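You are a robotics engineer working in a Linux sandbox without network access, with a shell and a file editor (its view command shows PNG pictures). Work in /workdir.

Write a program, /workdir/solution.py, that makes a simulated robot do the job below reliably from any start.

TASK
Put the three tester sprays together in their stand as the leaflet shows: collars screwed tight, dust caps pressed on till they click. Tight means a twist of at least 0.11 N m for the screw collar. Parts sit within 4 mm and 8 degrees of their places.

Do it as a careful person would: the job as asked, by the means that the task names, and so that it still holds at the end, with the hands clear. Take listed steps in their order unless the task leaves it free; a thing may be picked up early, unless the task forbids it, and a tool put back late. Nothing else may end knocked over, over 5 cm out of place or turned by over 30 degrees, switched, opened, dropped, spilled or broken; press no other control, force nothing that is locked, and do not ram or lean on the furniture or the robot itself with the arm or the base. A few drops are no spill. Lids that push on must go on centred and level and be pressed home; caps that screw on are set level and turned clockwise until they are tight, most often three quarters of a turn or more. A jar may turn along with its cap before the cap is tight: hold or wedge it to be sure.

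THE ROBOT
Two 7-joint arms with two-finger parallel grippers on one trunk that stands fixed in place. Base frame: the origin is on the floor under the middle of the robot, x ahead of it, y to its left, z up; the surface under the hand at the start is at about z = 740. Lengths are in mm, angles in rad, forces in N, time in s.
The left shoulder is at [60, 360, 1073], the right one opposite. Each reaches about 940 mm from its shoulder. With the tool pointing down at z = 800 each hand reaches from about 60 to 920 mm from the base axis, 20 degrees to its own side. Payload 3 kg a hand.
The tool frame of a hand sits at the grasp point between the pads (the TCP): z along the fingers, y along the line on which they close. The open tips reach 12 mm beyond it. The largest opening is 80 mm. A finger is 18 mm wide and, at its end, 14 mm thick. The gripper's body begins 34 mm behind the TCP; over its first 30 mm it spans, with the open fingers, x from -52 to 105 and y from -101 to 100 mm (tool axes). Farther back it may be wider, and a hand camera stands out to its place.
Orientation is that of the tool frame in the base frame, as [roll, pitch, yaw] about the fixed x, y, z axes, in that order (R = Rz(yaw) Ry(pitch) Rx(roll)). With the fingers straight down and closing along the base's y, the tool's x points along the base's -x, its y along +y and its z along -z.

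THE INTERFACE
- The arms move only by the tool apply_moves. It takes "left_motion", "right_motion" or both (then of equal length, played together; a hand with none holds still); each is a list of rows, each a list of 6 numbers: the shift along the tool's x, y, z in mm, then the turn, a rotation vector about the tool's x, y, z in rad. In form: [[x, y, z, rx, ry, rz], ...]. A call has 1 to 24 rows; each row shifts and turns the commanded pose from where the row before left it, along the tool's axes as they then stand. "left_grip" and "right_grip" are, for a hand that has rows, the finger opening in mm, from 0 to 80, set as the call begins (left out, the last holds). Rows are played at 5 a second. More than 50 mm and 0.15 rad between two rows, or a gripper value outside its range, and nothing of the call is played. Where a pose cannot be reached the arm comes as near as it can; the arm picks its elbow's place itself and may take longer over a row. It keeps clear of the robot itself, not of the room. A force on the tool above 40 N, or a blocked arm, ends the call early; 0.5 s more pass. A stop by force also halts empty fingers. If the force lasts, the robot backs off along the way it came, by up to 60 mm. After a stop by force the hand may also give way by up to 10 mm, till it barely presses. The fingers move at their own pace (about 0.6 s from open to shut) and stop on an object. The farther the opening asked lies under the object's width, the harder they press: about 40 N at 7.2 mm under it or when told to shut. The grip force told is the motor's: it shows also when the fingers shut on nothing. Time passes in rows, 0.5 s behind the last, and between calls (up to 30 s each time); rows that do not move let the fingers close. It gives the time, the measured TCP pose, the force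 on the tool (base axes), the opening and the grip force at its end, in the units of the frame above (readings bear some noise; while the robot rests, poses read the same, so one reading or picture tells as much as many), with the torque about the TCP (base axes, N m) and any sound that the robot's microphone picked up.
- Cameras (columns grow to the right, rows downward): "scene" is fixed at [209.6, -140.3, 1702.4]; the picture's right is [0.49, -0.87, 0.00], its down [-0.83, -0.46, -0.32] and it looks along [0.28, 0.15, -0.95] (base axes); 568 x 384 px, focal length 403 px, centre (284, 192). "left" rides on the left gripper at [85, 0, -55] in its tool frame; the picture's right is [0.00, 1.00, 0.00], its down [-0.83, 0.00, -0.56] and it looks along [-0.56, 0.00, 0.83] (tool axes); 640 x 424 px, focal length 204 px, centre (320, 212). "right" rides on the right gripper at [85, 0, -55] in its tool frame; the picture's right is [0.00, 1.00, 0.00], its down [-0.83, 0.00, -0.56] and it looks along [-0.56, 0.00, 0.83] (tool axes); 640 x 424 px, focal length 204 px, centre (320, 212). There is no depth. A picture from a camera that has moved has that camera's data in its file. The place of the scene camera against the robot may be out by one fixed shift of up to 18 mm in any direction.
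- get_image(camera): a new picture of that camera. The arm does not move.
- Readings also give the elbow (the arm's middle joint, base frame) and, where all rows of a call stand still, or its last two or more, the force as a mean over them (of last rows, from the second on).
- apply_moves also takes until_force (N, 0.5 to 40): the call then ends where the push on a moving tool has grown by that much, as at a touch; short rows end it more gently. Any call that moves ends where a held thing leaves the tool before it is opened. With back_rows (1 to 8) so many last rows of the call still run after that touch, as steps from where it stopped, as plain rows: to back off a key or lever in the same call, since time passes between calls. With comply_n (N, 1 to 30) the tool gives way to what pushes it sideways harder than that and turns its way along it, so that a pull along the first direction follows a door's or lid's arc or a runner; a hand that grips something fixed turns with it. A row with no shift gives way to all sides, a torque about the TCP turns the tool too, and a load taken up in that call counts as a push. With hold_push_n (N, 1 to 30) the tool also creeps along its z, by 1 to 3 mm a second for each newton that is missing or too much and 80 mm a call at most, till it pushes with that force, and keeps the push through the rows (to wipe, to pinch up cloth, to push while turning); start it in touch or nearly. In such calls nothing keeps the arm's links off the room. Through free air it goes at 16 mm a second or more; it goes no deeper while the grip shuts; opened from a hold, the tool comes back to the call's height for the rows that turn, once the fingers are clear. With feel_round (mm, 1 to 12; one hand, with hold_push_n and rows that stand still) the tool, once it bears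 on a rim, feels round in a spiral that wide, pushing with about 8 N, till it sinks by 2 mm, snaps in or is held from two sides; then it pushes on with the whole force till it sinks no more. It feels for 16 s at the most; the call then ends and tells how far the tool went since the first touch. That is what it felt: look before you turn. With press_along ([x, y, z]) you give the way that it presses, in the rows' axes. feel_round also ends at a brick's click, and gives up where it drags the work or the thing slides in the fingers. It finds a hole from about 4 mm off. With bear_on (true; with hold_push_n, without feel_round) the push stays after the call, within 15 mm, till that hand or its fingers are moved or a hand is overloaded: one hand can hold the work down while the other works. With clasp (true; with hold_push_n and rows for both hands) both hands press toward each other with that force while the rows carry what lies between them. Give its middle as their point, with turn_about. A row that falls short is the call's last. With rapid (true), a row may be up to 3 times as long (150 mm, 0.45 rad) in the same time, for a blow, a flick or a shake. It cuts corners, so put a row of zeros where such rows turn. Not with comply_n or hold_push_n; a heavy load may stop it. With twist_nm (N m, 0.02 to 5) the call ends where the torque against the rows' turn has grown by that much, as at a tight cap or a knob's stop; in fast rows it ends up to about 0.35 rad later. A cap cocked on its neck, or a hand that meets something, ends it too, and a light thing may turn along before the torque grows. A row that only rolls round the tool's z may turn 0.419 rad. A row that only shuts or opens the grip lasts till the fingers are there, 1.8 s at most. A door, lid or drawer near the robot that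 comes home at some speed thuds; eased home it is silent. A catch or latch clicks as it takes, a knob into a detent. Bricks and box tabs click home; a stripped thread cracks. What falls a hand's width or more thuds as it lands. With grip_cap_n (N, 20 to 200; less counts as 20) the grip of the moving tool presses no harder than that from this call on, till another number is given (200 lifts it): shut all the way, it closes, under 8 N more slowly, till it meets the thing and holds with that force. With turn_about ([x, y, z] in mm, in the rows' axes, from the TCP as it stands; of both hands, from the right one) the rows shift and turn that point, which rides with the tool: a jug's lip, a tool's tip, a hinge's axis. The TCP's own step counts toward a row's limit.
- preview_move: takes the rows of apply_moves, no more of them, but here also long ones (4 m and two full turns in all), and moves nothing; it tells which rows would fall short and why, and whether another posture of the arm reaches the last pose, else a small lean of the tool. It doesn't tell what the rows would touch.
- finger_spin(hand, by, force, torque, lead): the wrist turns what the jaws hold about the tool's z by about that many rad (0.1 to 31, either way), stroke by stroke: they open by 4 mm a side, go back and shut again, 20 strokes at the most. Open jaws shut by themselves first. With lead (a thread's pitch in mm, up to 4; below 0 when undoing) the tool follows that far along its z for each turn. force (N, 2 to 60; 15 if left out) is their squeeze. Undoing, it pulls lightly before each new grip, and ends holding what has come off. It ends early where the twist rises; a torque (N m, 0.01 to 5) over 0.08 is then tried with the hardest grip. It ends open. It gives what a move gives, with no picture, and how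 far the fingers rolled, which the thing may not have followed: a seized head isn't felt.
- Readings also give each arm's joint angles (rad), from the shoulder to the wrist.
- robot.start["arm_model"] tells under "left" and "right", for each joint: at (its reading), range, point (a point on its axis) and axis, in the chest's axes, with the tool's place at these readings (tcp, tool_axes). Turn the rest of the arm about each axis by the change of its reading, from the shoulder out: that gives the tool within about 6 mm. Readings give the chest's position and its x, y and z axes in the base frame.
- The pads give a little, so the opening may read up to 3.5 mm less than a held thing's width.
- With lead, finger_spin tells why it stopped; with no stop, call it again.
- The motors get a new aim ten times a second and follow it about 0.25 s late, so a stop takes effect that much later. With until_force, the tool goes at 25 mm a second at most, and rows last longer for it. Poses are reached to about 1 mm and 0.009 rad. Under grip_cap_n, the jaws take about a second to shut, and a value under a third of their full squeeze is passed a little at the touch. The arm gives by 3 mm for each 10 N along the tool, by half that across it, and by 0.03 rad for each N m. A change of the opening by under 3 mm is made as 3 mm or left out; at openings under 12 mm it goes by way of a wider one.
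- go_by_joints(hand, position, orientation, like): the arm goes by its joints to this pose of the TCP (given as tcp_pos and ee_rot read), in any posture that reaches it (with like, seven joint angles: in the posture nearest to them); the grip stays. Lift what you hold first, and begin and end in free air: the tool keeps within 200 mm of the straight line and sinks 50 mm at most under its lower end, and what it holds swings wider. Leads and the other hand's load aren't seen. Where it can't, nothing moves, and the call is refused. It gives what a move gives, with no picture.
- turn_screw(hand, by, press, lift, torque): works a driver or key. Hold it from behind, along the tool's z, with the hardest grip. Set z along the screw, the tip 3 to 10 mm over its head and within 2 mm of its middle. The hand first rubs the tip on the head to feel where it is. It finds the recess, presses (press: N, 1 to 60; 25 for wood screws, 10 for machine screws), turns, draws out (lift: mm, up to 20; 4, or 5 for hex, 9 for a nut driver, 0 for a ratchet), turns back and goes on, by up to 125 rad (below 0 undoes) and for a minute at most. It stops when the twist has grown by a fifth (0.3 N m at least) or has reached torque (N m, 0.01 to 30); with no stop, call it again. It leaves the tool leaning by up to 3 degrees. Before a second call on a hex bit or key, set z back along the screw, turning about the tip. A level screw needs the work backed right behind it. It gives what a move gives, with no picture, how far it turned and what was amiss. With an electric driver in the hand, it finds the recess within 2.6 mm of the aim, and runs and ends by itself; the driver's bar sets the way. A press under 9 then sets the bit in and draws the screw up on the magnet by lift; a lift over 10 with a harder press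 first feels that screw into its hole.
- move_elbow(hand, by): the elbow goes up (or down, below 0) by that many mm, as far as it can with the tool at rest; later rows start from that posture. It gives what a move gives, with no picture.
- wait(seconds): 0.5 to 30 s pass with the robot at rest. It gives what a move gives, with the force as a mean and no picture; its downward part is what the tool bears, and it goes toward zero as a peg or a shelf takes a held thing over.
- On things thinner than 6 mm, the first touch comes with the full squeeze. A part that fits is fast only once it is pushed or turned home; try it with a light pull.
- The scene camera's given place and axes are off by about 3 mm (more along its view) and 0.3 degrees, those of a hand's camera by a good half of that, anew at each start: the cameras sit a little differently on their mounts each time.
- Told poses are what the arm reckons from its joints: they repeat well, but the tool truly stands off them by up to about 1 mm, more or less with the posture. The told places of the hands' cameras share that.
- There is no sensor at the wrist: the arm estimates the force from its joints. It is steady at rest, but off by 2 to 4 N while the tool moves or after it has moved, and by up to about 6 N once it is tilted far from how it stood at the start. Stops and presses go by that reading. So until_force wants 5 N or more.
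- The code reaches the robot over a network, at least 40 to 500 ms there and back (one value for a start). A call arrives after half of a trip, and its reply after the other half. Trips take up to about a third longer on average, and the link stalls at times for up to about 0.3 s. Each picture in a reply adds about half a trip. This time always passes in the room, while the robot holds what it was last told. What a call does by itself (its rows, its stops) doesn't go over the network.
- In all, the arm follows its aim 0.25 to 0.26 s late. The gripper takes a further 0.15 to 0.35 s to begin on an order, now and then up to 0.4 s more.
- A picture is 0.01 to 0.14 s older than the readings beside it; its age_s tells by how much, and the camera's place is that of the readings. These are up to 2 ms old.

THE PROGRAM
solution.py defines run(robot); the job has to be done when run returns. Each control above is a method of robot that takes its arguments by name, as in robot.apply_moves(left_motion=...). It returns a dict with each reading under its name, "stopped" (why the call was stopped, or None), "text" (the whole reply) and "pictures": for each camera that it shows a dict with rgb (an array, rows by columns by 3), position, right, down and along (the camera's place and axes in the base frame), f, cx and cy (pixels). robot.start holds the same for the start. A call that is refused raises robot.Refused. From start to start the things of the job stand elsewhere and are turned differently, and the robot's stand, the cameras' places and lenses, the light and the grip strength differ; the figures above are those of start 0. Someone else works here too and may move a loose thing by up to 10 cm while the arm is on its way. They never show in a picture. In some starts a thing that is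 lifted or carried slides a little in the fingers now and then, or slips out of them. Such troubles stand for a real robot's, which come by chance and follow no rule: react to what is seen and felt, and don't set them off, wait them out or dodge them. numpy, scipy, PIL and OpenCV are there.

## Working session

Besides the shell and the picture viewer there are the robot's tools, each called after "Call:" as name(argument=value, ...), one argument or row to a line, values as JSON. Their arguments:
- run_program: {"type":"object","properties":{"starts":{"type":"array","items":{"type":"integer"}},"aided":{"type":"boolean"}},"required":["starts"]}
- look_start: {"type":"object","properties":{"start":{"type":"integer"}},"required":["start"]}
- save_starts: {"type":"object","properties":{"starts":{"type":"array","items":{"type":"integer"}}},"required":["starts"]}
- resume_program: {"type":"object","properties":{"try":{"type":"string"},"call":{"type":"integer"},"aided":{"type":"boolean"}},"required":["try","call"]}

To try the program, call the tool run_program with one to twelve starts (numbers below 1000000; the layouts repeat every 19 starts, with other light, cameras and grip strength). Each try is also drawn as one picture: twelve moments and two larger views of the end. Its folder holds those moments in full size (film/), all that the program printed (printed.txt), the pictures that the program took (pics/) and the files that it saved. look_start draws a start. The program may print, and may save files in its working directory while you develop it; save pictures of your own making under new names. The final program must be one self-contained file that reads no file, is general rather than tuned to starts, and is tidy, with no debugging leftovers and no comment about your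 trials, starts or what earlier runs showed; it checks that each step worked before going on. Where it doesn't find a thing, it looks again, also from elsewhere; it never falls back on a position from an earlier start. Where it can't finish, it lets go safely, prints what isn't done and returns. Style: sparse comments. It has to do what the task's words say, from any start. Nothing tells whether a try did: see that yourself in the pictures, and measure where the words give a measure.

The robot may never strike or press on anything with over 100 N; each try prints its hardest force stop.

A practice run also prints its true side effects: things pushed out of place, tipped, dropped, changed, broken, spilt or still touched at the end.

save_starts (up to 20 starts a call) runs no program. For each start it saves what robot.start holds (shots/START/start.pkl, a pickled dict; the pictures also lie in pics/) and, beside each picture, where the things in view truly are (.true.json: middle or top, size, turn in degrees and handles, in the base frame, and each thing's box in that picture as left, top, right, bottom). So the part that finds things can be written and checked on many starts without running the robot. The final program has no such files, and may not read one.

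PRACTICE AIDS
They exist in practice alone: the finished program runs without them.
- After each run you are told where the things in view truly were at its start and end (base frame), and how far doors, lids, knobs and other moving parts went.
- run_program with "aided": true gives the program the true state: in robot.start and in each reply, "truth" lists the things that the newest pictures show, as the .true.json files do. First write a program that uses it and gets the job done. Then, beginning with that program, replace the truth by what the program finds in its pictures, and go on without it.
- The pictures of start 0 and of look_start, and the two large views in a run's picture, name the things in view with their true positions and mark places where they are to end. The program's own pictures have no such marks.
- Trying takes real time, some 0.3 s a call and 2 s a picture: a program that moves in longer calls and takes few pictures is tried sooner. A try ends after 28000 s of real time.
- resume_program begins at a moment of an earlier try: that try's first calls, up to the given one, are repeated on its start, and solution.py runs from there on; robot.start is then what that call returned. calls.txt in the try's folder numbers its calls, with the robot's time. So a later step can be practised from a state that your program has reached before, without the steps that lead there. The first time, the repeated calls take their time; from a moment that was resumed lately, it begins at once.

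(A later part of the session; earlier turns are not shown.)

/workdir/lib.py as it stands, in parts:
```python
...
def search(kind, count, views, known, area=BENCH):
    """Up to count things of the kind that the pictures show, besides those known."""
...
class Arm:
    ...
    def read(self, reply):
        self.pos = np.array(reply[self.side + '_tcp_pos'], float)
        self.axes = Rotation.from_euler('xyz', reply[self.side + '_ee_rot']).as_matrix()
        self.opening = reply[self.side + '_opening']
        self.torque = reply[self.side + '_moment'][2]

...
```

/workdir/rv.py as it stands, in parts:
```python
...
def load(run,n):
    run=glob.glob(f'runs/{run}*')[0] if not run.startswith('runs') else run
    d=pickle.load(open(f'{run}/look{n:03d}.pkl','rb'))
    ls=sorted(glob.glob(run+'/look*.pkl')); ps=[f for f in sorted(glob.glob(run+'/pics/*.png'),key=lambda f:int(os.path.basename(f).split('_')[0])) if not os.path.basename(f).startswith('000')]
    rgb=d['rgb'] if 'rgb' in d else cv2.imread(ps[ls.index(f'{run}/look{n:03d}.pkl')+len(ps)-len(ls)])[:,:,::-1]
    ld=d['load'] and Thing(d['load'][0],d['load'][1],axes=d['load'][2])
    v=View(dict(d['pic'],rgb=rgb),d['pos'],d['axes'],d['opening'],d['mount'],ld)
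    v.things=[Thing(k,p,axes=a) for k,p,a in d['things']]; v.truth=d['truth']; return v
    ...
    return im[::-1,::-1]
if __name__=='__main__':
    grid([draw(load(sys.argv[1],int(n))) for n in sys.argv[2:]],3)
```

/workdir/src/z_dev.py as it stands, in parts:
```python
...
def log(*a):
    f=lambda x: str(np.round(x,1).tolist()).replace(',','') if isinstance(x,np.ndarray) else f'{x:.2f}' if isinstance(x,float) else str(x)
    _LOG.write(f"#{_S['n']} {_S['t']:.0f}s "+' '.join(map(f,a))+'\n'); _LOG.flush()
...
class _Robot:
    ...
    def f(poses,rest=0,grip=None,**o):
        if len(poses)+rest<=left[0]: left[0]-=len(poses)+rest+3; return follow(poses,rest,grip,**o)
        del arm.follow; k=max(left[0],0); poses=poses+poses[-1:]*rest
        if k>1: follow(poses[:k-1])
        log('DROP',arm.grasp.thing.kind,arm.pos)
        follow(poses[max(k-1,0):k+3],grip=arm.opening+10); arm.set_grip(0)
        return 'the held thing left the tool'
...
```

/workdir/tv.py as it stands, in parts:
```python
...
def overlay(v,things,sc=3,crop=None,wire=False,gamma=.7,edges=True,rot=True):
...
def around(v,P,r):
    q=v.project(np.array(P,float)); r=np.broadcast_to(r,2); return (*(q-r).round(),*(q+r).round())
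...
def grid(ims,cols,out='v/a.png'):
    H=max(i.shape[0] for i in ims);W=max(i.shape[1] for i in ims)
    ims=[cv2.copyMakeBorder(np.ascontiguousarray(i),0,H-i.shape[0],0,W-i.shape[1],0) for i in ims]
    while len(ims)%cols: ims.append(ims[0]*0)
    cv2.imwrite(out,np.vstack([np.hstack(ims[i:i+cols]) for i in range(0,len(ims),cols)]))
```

```bash
cd /workdir && for s in 19 20 21 22 23 24 25 26 27 28 30; do echo "== $s"; grep -E "FINAL SURVEY|DROPPED| AT |CLOSE|Trace|Error" runs/021_start$s/log.txt | cut -c1-110; done; cat data.py | head -30
```

```text
== 19
#125 239s FINAL SURVEY
#138 263s DROPPED ['pump', 'pump', 'collar', 'collar', 'cap', 'cap', 'purple']
#138 263s AT purple [528.0, -82.0, 765.0] tilt 90 yaw -119.00 [740.0, 790.0]
#142 270s CLOSE purple [528.0, -82.0, 765.0] 140 142
#142 270s AT pump [535.0, 83.0, 752.0] tilt 90 yaw -64.00 [738.0, 765.0]
#147 282s CLOSE pump [535.0, 83.0, 752.0] 145 147
#147 282s AT pump [690.0, 176.0, 752.0] tilt 91 yaw 32.00 [738.0, 765.0]
#151 291s CLOSE pump [690.0, 176.0, 752.0] 149 151
#151 291s AT cap [547.0, -8.0, 756.0] tilt 0 yaw -174.00 [740.0, 772.0]
#156 304s CLOSE cap [547.0, -8.0, 756.0] 154 156
#156 304s AT collar [490.0, 172.0, 752.0] tilt 0 yaw 125.00 [740.0, 764.0]
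#161 316s CLOSE collar [490.0, 172.0, 752.0] 159 161
#161 316s AT cap [529.0, -143.0, 756.0] tilt 0 yaw 23.00 [740.0, 772.0]
#166 328s CLOSE cap [529.0, -143.0, 756.0] 164 166
#166 328s AT collar [471.0, -107.0, 752.0] tilt 0 yaw -121.00 [740.0, 764.0]
#170 336s CLOSE collar [471.0, -107.0, 752.0] 168 170
#170 336s AT cap [480.0, 105.0, 756.0] tilt 0 yaw 142.00 [740.0, 772.0]
#175 348s CLOSE cap [480.0, 105.0, 756.0] 173 175
== 20
#99 162s FINAL SURVEY
#112 182s DROPPED ['pump', 'pump', 'collar', 'collar', 'cap', 'cap', 'purple']
#112 182s AT purple [836.0, -93.0, 799.0] tilt 0 yaw -75.00 [740.0, 858.0]
#117 193s AT pump [736.0, 105.0, 748.0] tilt 85 yaw -99.00 [726.0, 770.0]
#122 204s CLOSE pump [736.0, 105.0, 748.0] 120 122
#122 204s AT pump [726.0, -64.0, 789.0] tilt 119 yaw 116.00 [744.0, 833.0]
#127 216s CLOSE pump [726.0, -64.0, 789.0] 125 127
#127 216s AT collar [517.0, -74.0, 752.0] tilt 0 yaw -34.00 [740.0, 764.0]
#131 222s CLOSE collar [517.0, -74.0, 752.0] 129 131
#131 222s AT cap [750.0, -241.0, 756.0] tilt 0 yaw -80.00 [740.0, 772.0]
#135 229s CLOSE cap [750.0, -241.0, 756.0] 133 135
#135 229s AT collar [652.0, 57.0, 752.0] tilt 0 yaw 23.00 [740.0, 764.0]
#140 240s CLOSE collar [652.0, 57.0, 752.0] 138 140
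#140 240s AT cap [650.0, -4.0, 753.0] tilt 90 yaw 105.00 [734.0, 772.0]
#145 252s CLOSE cap [650.0, -4.0, 753.0] 143 145
== 21
#130 268s FINAL SURVEY
#143 294s DROPPED ['pump', 'pump', 'collar', 'collar', 'cap', 'cap', 'orange']
#143 294s AT pump [673.0, 102.0, 823.0] tilt 0 yaw -143.00 [754.0, 892.0]
#147 303s CLOSE pump [673.0, 102.0, 823.0] 145 147
#147 303s AT pump [805.0, 9.0, 748.0] tilt 85 yaw -168.00 [728.0, 768.0]
#151 309s AT orange [439.0, -182.0, 799.0] tilt 0 yaw -79.00 [740.0, 858.0]
#156 323s CLOSE orange [439.0, -182.0, 799.0] 154 156
#156 323s AT cap [626.0, -130.0, 774.0] tilt 0 yaw 173.00 [758.0, 790.0]
#160 331s CLOSE cap [626.0, -130.0, 774.0] 158 160
#160 331s AT collar [565.0, 9.0, 752.0] tilt 180 yaw -161.00 [740.0, 764.0]
#165 344s CLOSE collar [565.0, 9.0, 752.0] 163 165
#165 344s AT cap [728.0, -87.0, 756.0] tilt 0 yaw -6.00 [740.0, 772.0]
#170 358s CLOSE cap [728.0, -87.0, 756.0] 168 170
#170 358s AT collar [767.0, 174.0, 752.0] tilt 0 yaw 116.00 [740.0, 764.0]
#175 371s CLOSE collar [767.0, 174.0, 752.0] 173 175
== 22
#141 305s FINAL SURVEY
#154 330s DROPPED ['pump', 'pump', 'collar', 'collar', 'cap', 'cap', 'purple']
#154 330s AT purple [654.0, -159.0, 799.0] tilt 0 yaw 27.00 [740.0, 858.0]
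#159 344s CLOSE purple [654.0, -159.0, 799.0] 157 159
#159 344s AT pump [712.0, 0.0, 829.0] tilt 0 yaw -27.00 [760.0, 898.0]
#163 353s CLOSE pump [712.0, 0.0, 829.0] 161 163
#163 353s AT pump [716.0, -79.0, 864.0] tilt 11 yaw -67.00 [793.0, 934.0]
#167 361s CLOSE pump [716.0, -79.0, 864.0] 165 167
#167 361s AT collar [513.0, 207.0, 752.0] tilt 0 yaw 97.00 [740.0, 764.0]
#172 375s CLOSE collar [513.0, 207.0, 752.0] 170 172
#172 375s AT cap [618.0, -127.0, 753.0] tilt 90 yaw -80.00 [734.0, 772.0]
#179 393s AT cap [633.0, 43.0, 753.0] tilt 89 yaw -74.00 [736.0, 771.0]
#184 406s CLOSE cap [633.0, 43.0, 753.0] 182 184
#184 406s AT collar [589.0, 107.0, 752.0] tilt 0 yaw -83.00 [740.0, 764.0]
#188 414s CLOSE collar [589.0, 107.0, 752.0] 186 188
== 23
#46 97s Traceback (most recent call last):
== 24
#40 65s Traceback (most recent call last):
== 25
#136 227s FINAL SURVEY
#149 248s DROPPED ['pump', 'pump', 'collar', 'collar', 'cap', 'cap', 'purple']
#149 248s AT purple [539.0, 103.0, 791.0] tilt 67 yaw 84.00 [745.0, 837.0]
#154 259s CLOSE purple [539.0, 103.0, 791.0] 152 154
#154 259s AT pump [510.0, 315.0, 823.0] tilt 0 yaw -79.00 [754.0, 892.0]
#158 266s CLOSE pump [510.0, 315.0, 823.0] 156 158
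#158 266s AT pump [530.0, 237.0, 752.0] tilt 90 yaw -41.00 [738.0, 766.0]
#162 273s CLOSE pump [530.0, 237.0, 752.0] 160 162
#162 273s AT collar [783.0, 314.0, 752.0] tilt 0 yaw 20.00 [740.0, 764.0]
#166 281s CLOSE collar [783.0, 314.0, 752.0] 164 166
#166 281s AT cap [579.0, 77.0, 774.0] tilt 0 yaw -180.00 [758.0, 790.0]
#170 287s CLOSE cap [579.0, 77.0, 774.0] 168 170
#170 287s AT collar [513.0, -121.0, 752.0] tilt 0 yaw 38.00 [740.0, 764.0]
#175 299s CLOSE collar [513.0, -121.0, 752.0] 173 175
#175 299s AT cap [731.0, 154.0, 756.0] tilt 0 yaw 162.00 [740.0, 772.0]
#180 310s CLOSE cap [731.0, 154.0, 756.0] 178 180
== 26
#16 38s Traceback (most recent call last):
== 27
#131 256s FINAL SURVEY
#144 280s DROPPED ['pump', 'pump', 'collar', 'collar', 'cap', 'cap', 'orange']
#144 280s AT pump [640.0, 43.0, 752.0] tilt 90 yaw -111.00 [738.0, 766.0]
#148 289s CLOSE pump [640.0, 43.0, 752.0] 146 148
#148 289s AT pump [790.0, -73.0, 748.0] tilt 85 yaw 19.00 [728.0, 768.0]
#153 302s CLOSE pump [790.0, -73.0, 748.0] 151 153
#153 302s AT orange [494.0, -271.0, 799.0] tilt 0 yaw -108.00 [740.0, 858.0]
#157 310s CLOSE orange [494.0, -271.0, 799.0] 155 157
#157 310s AT collar [478.0, 117.0, 752.0] tilt 0 yaw -161.00 [740.0, 764.0]
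#162 322s CLOSE collar [478.0, 117.0, 752.0] 160 162
#162 322s AT cap [463.0, -128.0, 756.0] tilt 0 yaw 131.00 [740.0, 772.0]
#167 334s CLOSE cap [463.0, -128.0, 756.0] 165 167
#167 334s AT collar [623.0, 160.0, 752.0] tilt 0 yaw 26.00 [740.0, 764.0]
#172 346s CLOSE collar [623.0, 160.0, 752.0] 170 172
#172 346s AT cap [490.0, -111.0, 753.0] tilt 90 yaw -172.00 [737.0, 770.0]
#177 358s CLOSE cap [490.0, -111.0, 753.0] 175 177
== 28
#16 36s Traceback (most recent call last):
== 30
#16 36s Traceback (most recent call last):
import pickle,glob,json,numpy as np
def folder(s): return f'runs/{"013" if s<10 else "014"}_start{s}'
from scipy.spatial.transform import Rotation as _R
_S={}
def startpic(s,h):
    if s not in _S: _S[s]=pickle.load(open(f'shots/{s}/start.pkl','rb'))
    d=_S[s]; return dict(d['pictures'][h],tcp=(np.array(d[h+'_tcp_pos']),_R.from_euler('xyz',d[h+'_ee_rot']).as_matrix()))
def pic(s,name):
    h=name.split('_')[0]; q=startpic(s,h)
    if name.endswith('_st'): return q
    p=pickle.load(open(f'{folder(s)}/{name}.pkl','rb'))
    C=lambda p:np.array([p['right'],p['down'],p['along']]).T
    R=C(p)@C(q).T@q['tcp'][1]; p['tcp']=(p['position']-R@q['tcp'][1].T@(q['position']-q['tcp'][0]),R); return p
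_T={}
def truth(s):
    if s in _T: return _T[s]
    th={}
    for f in glob.glob(folder(s)+'/*.pkl'):
        for t in pickle.load(open(f,'rb'))['truth'] or []:
            if 'size' in t: th[(t['name'],tuple(t['centre']))]=t
    for c in ['scene','left','right']:
        for t in json.load(open(f'shots/{s}/pics/000_{c}.true.json'))['things']:
            if 'size' in t: th.setdefault((t['name'],tuple(t['centre'])),t)
    _T[s]=list(th.values()); return _T[s]
def named(s,n): return [t for t in truth(s) if n in t['name']]
```

```bash
cd /workdir && export OMP_NUM_THREADS=1 && for s in 23 24 26 28 30; do echo "== $s"; grep -B4 -A14 Traceback runs/021_start$s/log.txt | cut -c1-170 | grep -vE '^\s+\^|^  File "/.*site-pack' | tail -12; done
cat > drops.py <<'E'
from rv import *
import re
def cases():
    for s in (19,20,21,22,25,27):
        run=f'runs/021_start{s}'; L=open(run+'/log.txt').read().split('\n'); at=None
        n0=int(re.match(r'#(\d+)',[l for l in L if 'FINAL SURVEY' in l][0]).group(1))
        ns=sorted(int(f[-7:-4]) for f in glob.glob(run+'/look*.pkl')); sv=[n for n in ns if n>n0][:6]
        out=[]
        for l in L:
            m=re.search(r' AT (\w+) \[(.*?)\] tilt (\d+) yaw (\S+)',l)
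            if m: out.append(dict(run=run,s=s,kind=m[1],c=np.array(eval(m[2])),tilt=int(m[3]),yaw=float(m[4]),survey=sv,close=[]))
            m=re.search(r'CLOSE .*\] (\d+) (\d+)',l)
            if m: out[-1]['close']=[int(m[1]),int(m[2])]
        yield from out
if __name__=='__main__':
    ims=[]
    for c in cases():
        if c['kind']==sys.argv[1] and c['close'] and (len(sys.argv)<3 or c['tilt']>5 or c['c'][2]>760 or c['s'] in (21,27)):
            for n in c['close']:
                v=load(c['run'],n); r=int(sys.argv[2]) if len(sys.argv)>2 else 60
                im=overlay(v,[],150/r,around(v,c['c'],r)); cv2.putText(im,f"{c['s']} t{c['tilt']}",(4,14),0,.5,(255,255,255),1); ims.append(im)
    grid(ims,6)
E
python3 drops.py cap 40
```

```text
== 23
          ~~~~~~~~~^^^
  File "solution.py", line 1458, in carry
    self.place(plan.arm)
    ~~~~~~~~~~^^^^^^^^^^
  File "solution.py", line 1662, in g
    try: return f(self,*a,**k)
                ~^^^^^^^^^^^^^
  File "solution.py", line 1337, in place
    self.sink(arm, pose(0), stroke)
    ~~~~~~~~~^^^^^^^^^^^^^^^^^^^^^^
  File "solution.py", line 1662, in g
    try: return f(self,*a,**k)
== 24
          ~~~~~~~~~^^^
  File "solution.py", line 1458, in carry
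    self.place(plan.arm)
    ~~~~~~~~~~^^^^^^^^^^
  File "solution.py", line 1662, in g
    try: return f(self,*a,**k)
                ~^^^^^^^^^^^^^
  File "solution.py", line 1325, in place
    self.check_grasp(arm, views[0])
    ~~~~~~~~~~~~~~~~^^^^^^^^^^^^^^^
  File "solution.py", line 1655, in check_grasp
    _S['fit']=(0,0.,0.); g=arm.grasp; before=_true(view.load); ld=view.load; _cg(self,arm,view); s=Grasp(ld,view.hand.pos,view.hand.axes)
== 26
          ~~~~~~~~~^^^
  File "solution.py", line 1457, in carry
    self.pick(plan)
    ~~~~~~~~~^^^^^^
  File "solution.py", line 1662, in g
    try: return f(self,*a,**k)
                ~^^^^^^^^^^^^^
  File "solution.py", line 1290, in pick
    self.grip(plan)
    ~~~~~~~~~^^^^^^
  File "solution.py", line 1271, in grip
    views = [self.look_from(arm, self.vantage(arm, over), open_width(thing.kind, twist))]
== 28
          ~~~~~~~~~^^^
  File "solution.py", line 1457, in carry
    self.pick(plan)
    ~~~~~~~~~^^^^^^
  File "solution.py", line 1662, in g
    try: return f(self,*a,**k)
                ~^^^^^^^^^^^^^
  File "solution.py", line 1290, in pick
    self.grip(plan)
    ~~~~~~~~~^^^^^^
  File "solution.py", line 1271, in grip
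    views = [self.look_from(arm, self.vantage(arm, over), open_width(thing.kind, twist))]
== 30
          ~~~~~~~~~^^^
  File "solution.py", line 1457, in carry
    self.pick(plan)
    ~~~~~~~~~^^^^^^
  File "solution.py", line 1662, in g
    try: return f(self,*a,**k)
                ~^^^^^^^^^^^^^
  File "solution.py", line 1290, in pick
    self.grip(plan)
    ~~~~~~~~~^^^^^^
  File "solution.py", line 1271, in grip
    views = [self.look_from(arm, self.vantage(arm, over), open_width(thing.kind, twist))]
```

View /workdir/v/a.png

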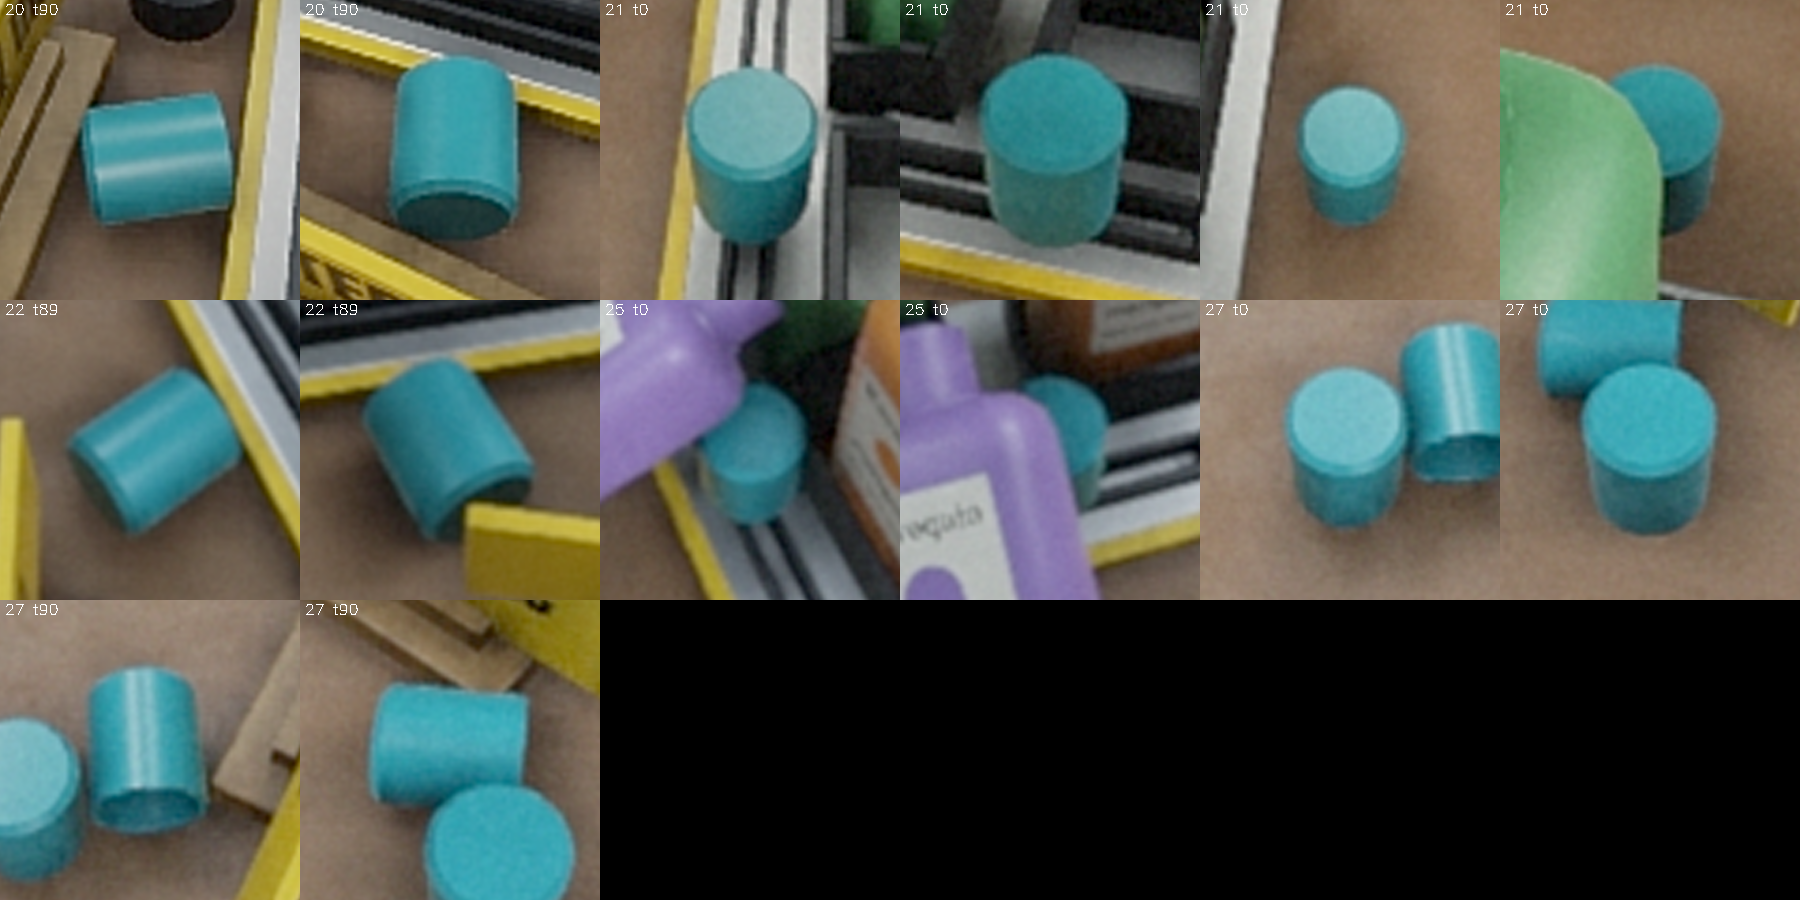

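```bash
cd /workdir && for s in 23 26 28 30; do echo "== $s"; grep -B9 Traceback runs/021_start$s/log.txt | cut -c1-220; done; export OMP_NUM_THREADS=1; python3 drops.py pump 90
```

```text
== 23
#39 84s PLACE orange real 129
#41 87s   inhand orange n 82 sh 0.62 dfoot [1.2 -0.0 0.4] dpitch 1.2 before TRUE[-0.2 -0.4 -0.3] d after TRUE[0.1 0.8 0.1] dyaw 0.2 tilt 0
#41 87s   locate stand 1 True n 398 sh 0.91 0.91 d [0.6 0.9] 0.1 at [682.1 -91.6 740.0] TRUE[-0.1 0.6 0.0] dyaw 0.3 tilt 0
#43 90s   inhand orange n 110 sh 0.63 dfoot [-1.0 -0.0 3.3] dpitch 1.7 before TRUE[-0.9 1.6 0.1] dya after TRUE[-1.2 0.7 3.4] dyaw 0.2 tilt 0
#43 90s   locate stand 2 True n 833 sh 0.92 0.93 d [0.1 -0.2] -0.0 at [682.1 -91.8 740.0] TRUE[-0.1 0.8 0.0] dyaw 0.3 tilt 0
#43 90s SINK  real 143
#46 97s     r 12 {'until_force': 6} [673.5 -171.4 837.5] yaw -1.836 F [-1.4 1.0 3.3] Mz 0.01 op 35.70 
#46 97s TROUBLE in sink the orange did not reach its place
#46 97s TROUBLE in place the orange did not reach its place
#46 97s Traceback (most recent call last):
== 26
#2 5s     r 7 {'grip': 80.0} [399.8 -170.0 1044.9] yaw -3.140 F [0.1 -0.5 -0.3] Mz 0.12 op 80.10 
#4 7s     r 8 {'grip': 80.0} [659.7 -170.8 1044.9] yaw -3.140 F [-0.6 0.9 -1.0] Mz 0.00 op 80.10 
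#6 10s     r 10 {'grip': 80.0} [559.5 -0.5 1044.9] yaw -2.094 F [-0.8 1.6 -0.2] Mz 0.16 op 80.10 
#9 17s     l 12 {'grip': 80.0} [399.8 169.6 1044.7] yaw -3.140 F [-0.2 0.7 1.5] Mz 0.15 op 80.10 
#11 19s     l 8 {'grip': 80.0} [660.1 170.5 1044.0] yaw -3.140 F [-0.1 -0.5 0.9] Mz 0.04 op 80.10 
#13 22s     l 10 {'grip': 80.0} [560.1 0.1 1044.4] yaw 2.089 F [0.7 0.2 0.7] Mz 0.08 op 80.10 
#14 22s PICK green right cost 12 at [ 854. -109.  740.] yaw 44 pitch 20 to [680. 115. 750.] seat real 43
#16 38s     r 19 {'grip': 58.0} [832.2 -128.0 902.1] yaw -2.428 F [-0.9 -1.0 -0.3] Mz 0.03 op 58.10 
#16 38s TROUBLE in pick the right arm fell short
#16 38s Traceback (most recent call last):
== 28
#2 5s     r 8 {'grip': 80.0} [399.8 -170.0 1044.6] yaw -3.140 F [0.8 -1.2 2.1] Mz -0.02 op 80.00 
#4 7s     r 8 {'grip': 80.0} [660.0 -170.5 1044.6] yaw -3.140 F [1.2 -0.4 -1.7] Mz -0.07 op 80.00 
#6 10s     r 10 {'grip': 80.0} [559.7 -0.7 1044.6] yaw -2.093 F [-2.4 0.5 1.4] Mz 0.03 op 80.00 
#9 17s     l 12 {'grip': 80.0} [399.4 169.6 1045.3] yaw -3.140 F [-1.4 -0.7 -2.1] Mz 0.17 op 80.00 
#11 19s     l 8 {'grip': 80.0} [659.8 169.8 1045.0] yaw -3.139 F [-1.4 -1.0 -3.2] Mz -0.11 op 80.00 
#13 22s     l 10 {'grip': 80.0} [559.5 -0.0 1044.9] yaw 2.091 F [-0.7 -2.2 0.1] Mz 0.06 op 80.00 
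#14 22s PICK green right cost 11 at [824.  -0. 740.] yaw 27 pitch 20 to [712.   9. 750.] seat real 41
#16 36s     r 20 {'grip': 72.0} [795.9 -31.3 903.6] yaw -2.722 F [0.0 -0.5 1.0] Mz 0.00 op 72.00 
#16 36s TROUBLE in pick the right arm fell short
#16 36s Traceback (most recent call last):
== 30
#2 5s     r 7 {'grip': 80.0} [399.9 -169.9 1044.9] yaw -3.142 F [1.2 -0.2 -0.8] Mz -0.08 op 79.90 
#4 7s     r 8 {'grip': 80.0} [659.9 -170.2 1044.6] yaw -3.142 F [-1.6 -0.7 0.9] Mz -0.07 op 79.90 
#6 10s     r 10 {'grip': 80.0} [560.0 -0.1 1045.0] yaw -2.093 F [-1.2 -0.5 -0.8] Mz -0.01 op 79.90 
#9 17s     l 12 {'grip': 80.0} [399.6 169.7 1045.2] yaw -3.138 F [1.2 0.6 -0.6] Mz -0.01 op 79.90 
#11 19s     l 8 {'grip': 80.0} [660.0 170.2 1044.7] yaw -3.138 F [1.6 2.4 0.4] Mz 0.05 op 79.90 
#13 22s     l 10 {'grip': 80.0} [559.8 -0.6 1045.1] yaw 2.092 F [2.6 1.7 -1.0] Mz 0.10 op 79.90 
#14 22s PICK green right cost 15 at [ 865. -131.  740.] yaw 63 pitch 20 to [777.  73. 750.] seat real 40
#16 36s     r 19 {'grip': 72.0} [839.1 -151.7 902.7] yaw -2.124 F [-0.7 0.4 -0.7] Mz 0.10 op 72.20 
#16 36s TROUBLE in pick the right arm fell short
#16 36s Traceback (most recent call last):
```

View /workdir/v/a.png

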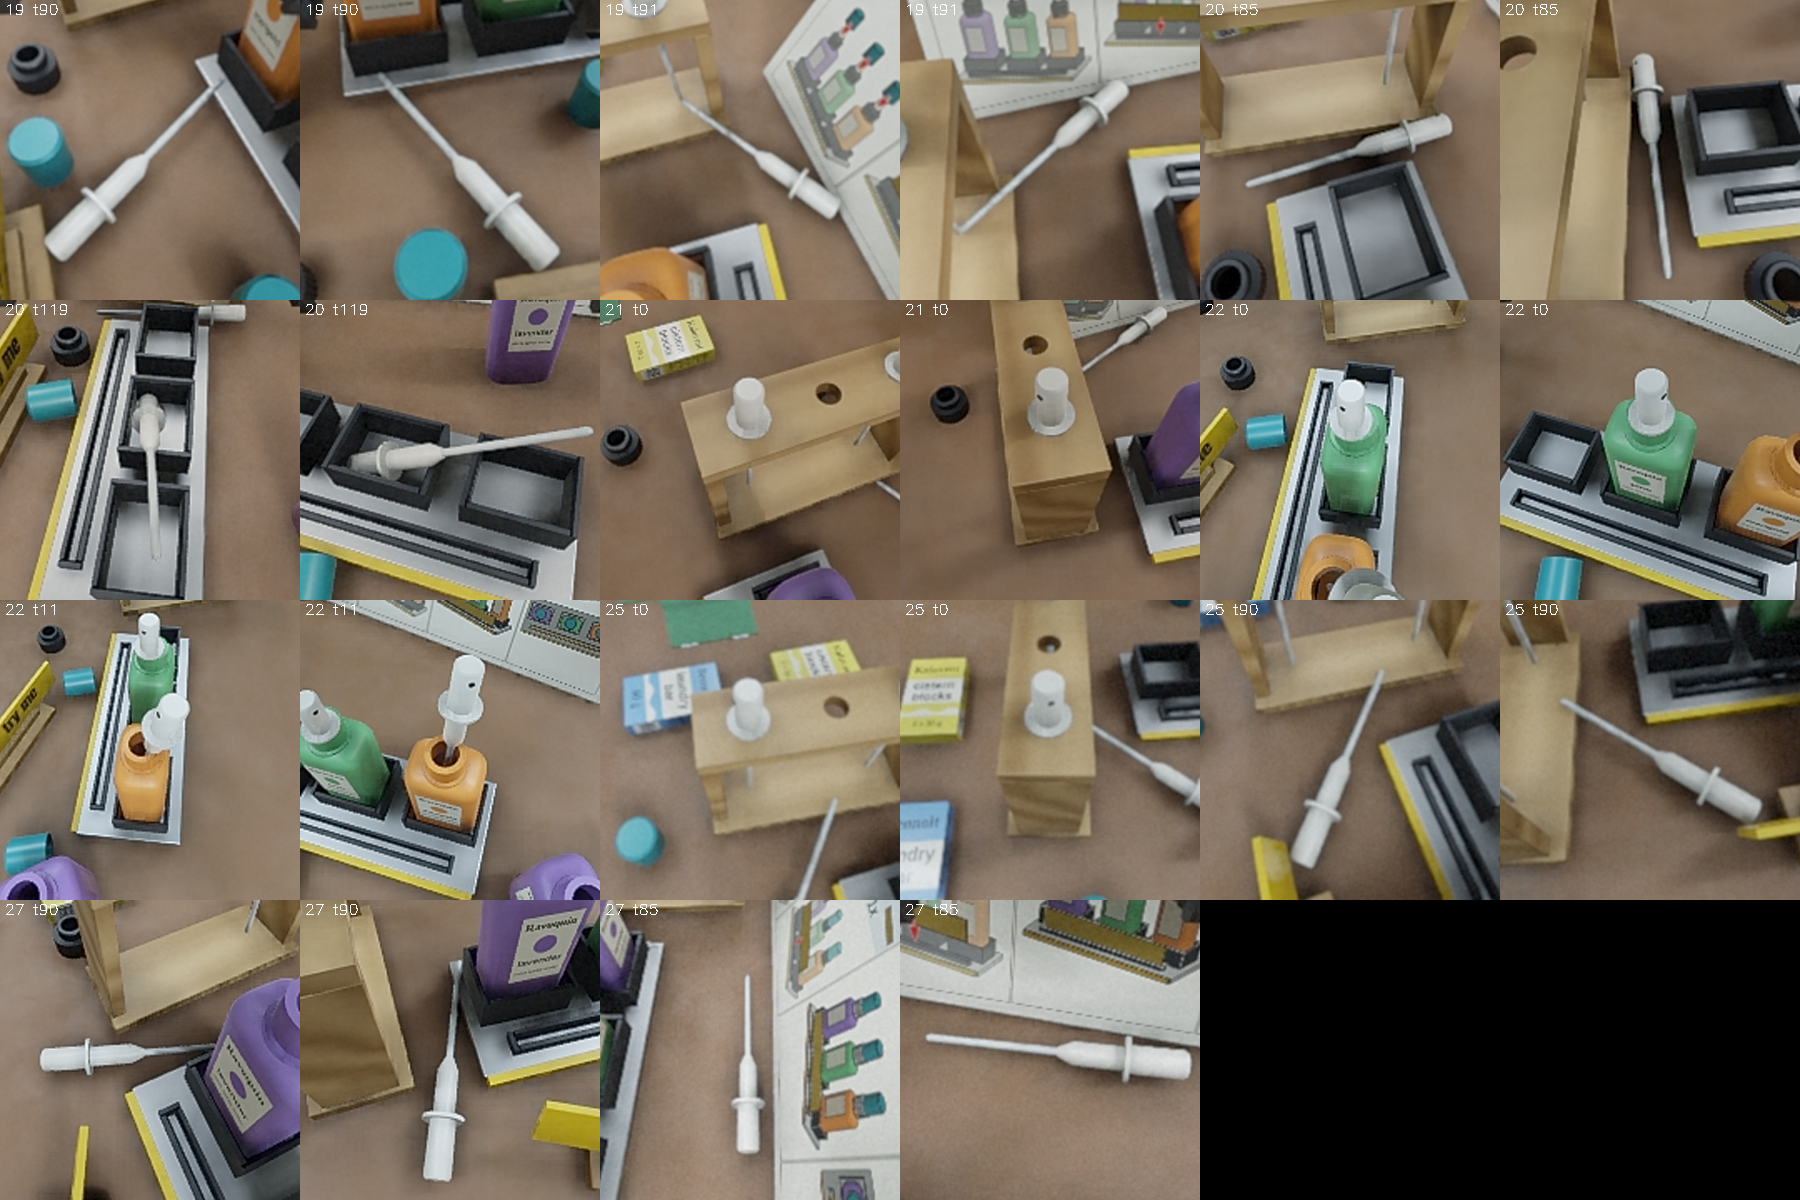

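```bash
cd /workdir && cat slides.py | head -30; grep -l -E "left the tool|left the hand" runs/0{15,16,17,18,19,20}*/log.txt runs/021_start2[34]/log.txt; for f in runs/019*/log.txt runs/020*/log.txt; do echo "$f: $(grep -c PICK $f) picks; $(grep TROUBLE $f | cut -c1-90 | head -2 | tr '\n' '|')"; done; grep -B12 -A3 "TROUBLE" runs/021_start24/log.txt | cut -c1-200 | head -30
```

```text
import re,sys,glob
for f in sorted(glob.glob(f'runs/{sys.argv[1]}_start*/log.txt')):
    for l in open(f):
        m=re.search(r'inhand (.*?) n .* before TRUE\[(\S+) (\S+) ([-\d.]+)',l)
        if m:
            d=[float(x) for x in m.groups()[1:]]; t=re.search(r'tilt (\d+)',l)
            if max(map(abs,d))>2.6 or t and int(t[1])>2: print(f.split('/')[1][4:],re.sub(r' dy\w* ?\S* after',' after',l.strip())[:150])
runs/020_start10/log.txt
runs/020_start8/log.txt
runs/020_start9/log.txt
runs/021_start24/log.txt
runs/019_start0/log.txt: 7 picks; #557 854s TROUBLE in screw the collar does not get tight|#557 854s TROUBLE in place the collar does not get tight|
runs/019_start1/log.txt: 7 picks; #170 255s TROUBLE in sink the pump did not reach its place|#170 255s TROUBLE in place the pump did not reach its place|
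runs/019_start2/log.txt: 5 picks; #117 221s TROUBLE in place the pump is not where it was|
runs/019_start3/log.txt: 5 picks; #133 196s TROUBLE in sink the pump did not reach its place|#133 196s TROUBLE in place the pump did not reach its place|
runs/020_start0/log.txt: 14 picks; #275 502s TROUBLE in sink the collar did not reach its place|#275 502s TROUBLE in place the collar did not reach its place|
runs/020_start10/log.txt: 2 picks; #42 89s TROUBLE in place the right arm was stopped: stopped in row 8 (right hand): the hel|#70 147s TROUBLE in survey not found: green|
runs/020_start11/log.txt: 13 picks; 
runs/020_start12/log.txt: 14 picks; #348 556s TROUBLE in sink the collar did not reach its place|#348 556s TROUBLE in place the collar did not reach its place|
runs/020_start15/log.txt: 15 picks; #350 604s TROUBLE in sink the cap did not reach its place|#350 604s TROUBLE in place the cap did not reach its place|
runs/020_start16/log.txt: 15 picks; #366 583s TROUBLE in sink the cap did not reach its place|#366 583s TROUBLE in place the cap did not reach its place|
runs/020_start4/log.txt: 11 picks; #271 522s TROUBLE in sink the collar did not reach its place|#271 522s TROUBLE in place the collar did not reach its place|
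runs/020_start5/log.txt: 13 picks; #337 630s TROUBLE in place the right arm fell short|#338 632s TROUBLE in withdraw the right arm fell short|
runs/020_start6/log.txt: 14 picks; #403 653s TROUBLE in sink the sign did not reach its place|#403 653s TROUBLE in place the sign did not reach its place|
runs/020_start7/log.txt: 18 picks; #337 679s TROUBLE in pick the sign is not where it was|#357 722s TROUBLE in pick the sign is not where it was|
runs/020_start8/log.txt: 5 picks; #17 40s TROUBLE in pick the purple seems to have moved|#35 78s TROUBLE in pick the collar seems to have moved|
runs/020_start9/log.txt: 17 picks; #429 834s TROUBLE in pick the right arm was stopped: stopped in row 2 (right hand): the he|#449 876s TROUBLE in pick the sign is not where it was|
#25 42s   locate stand 2 True n 2163 sh 0.85 0.89 d [0.1 -0.1] 0.0 at [553.8 -8.8 740.0] TRUE[0.2 -0.2 0.0] dyaw 0.1 tilt 0
#25 42s SINK  real 80
#28 47s     l 12 {'until_force': 6} [566.6 -7.2 837.6] yaw 1.679 F [1.5 0.2 0.2] Mz -0.07 op 35.90 stopped in row 11 (left hand): TOUCH
#29 49s     l 1 {'grip': 45.0} [566.6 -7.2 837.5] yaw 1.670 F [1.3 0.4 0.6] Mz -0.06 op 44.90 
#31 51s   locate green 1 True n 108 sh 0.62 0.63 d [-1.3 -0.1] -1.3 at [565.4 -7.2 750.0] TRUE[0.6 -0.8 0.0] dyaw 1.1 tilt 0
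#31 51s PICK orange left cost 2 at [673.  60. 740.] yaw -90 pitch 0 to [574. -85. 750.] seat real 97
#32 54s     l 12 {'grip': 58.0} [672.9 60.5 894.2] yaw 2.962 F [0.4 0.8 0.1] Mz 0.16 op 57.70 
#33 54s   locate orange 1 True n 194 sh 1.00 1.00 d [-0.4 -0.4] -0.1 at [672.2 59.2 740.0] TRUE[0.8 -0.2 0.0] dyaw 0.4 tilt 0
#35 57s   locate orange 2 True n 340 sh 0.86 0.73 d [-0.1 -0.0] 0.1 at [672.1 59.2 740.0] TRUE[0.9 -0.2 0.0] dyaw 0.4 tilt 0
#36 60s     l 10 {'until_force': 8} [672.2 60.1 828.3] yaw 1.566 F [2.5 0.7 2.3] Mz 0.03 op 57.70 
#37 61s     l 1 {'grip': 0.0} [672.1 60.1 828.4] yaw 1.566 F [2.8 0.9 2.4] Mz 0.04 op 35.90 
#38 62s PLACE orange real 116
#40 65s TROUBLE in place the orange has left the hand
#40 65s Traceback (most recent call last):
  File "solution.py", line 1735, in run
    if p: job.carry(p)grep: runs/015*/log.txt: No such file or directory
grep: runs/016*/log.txt: No such file or directory
grep: runs/018*/log.txt: No such file or directory
```

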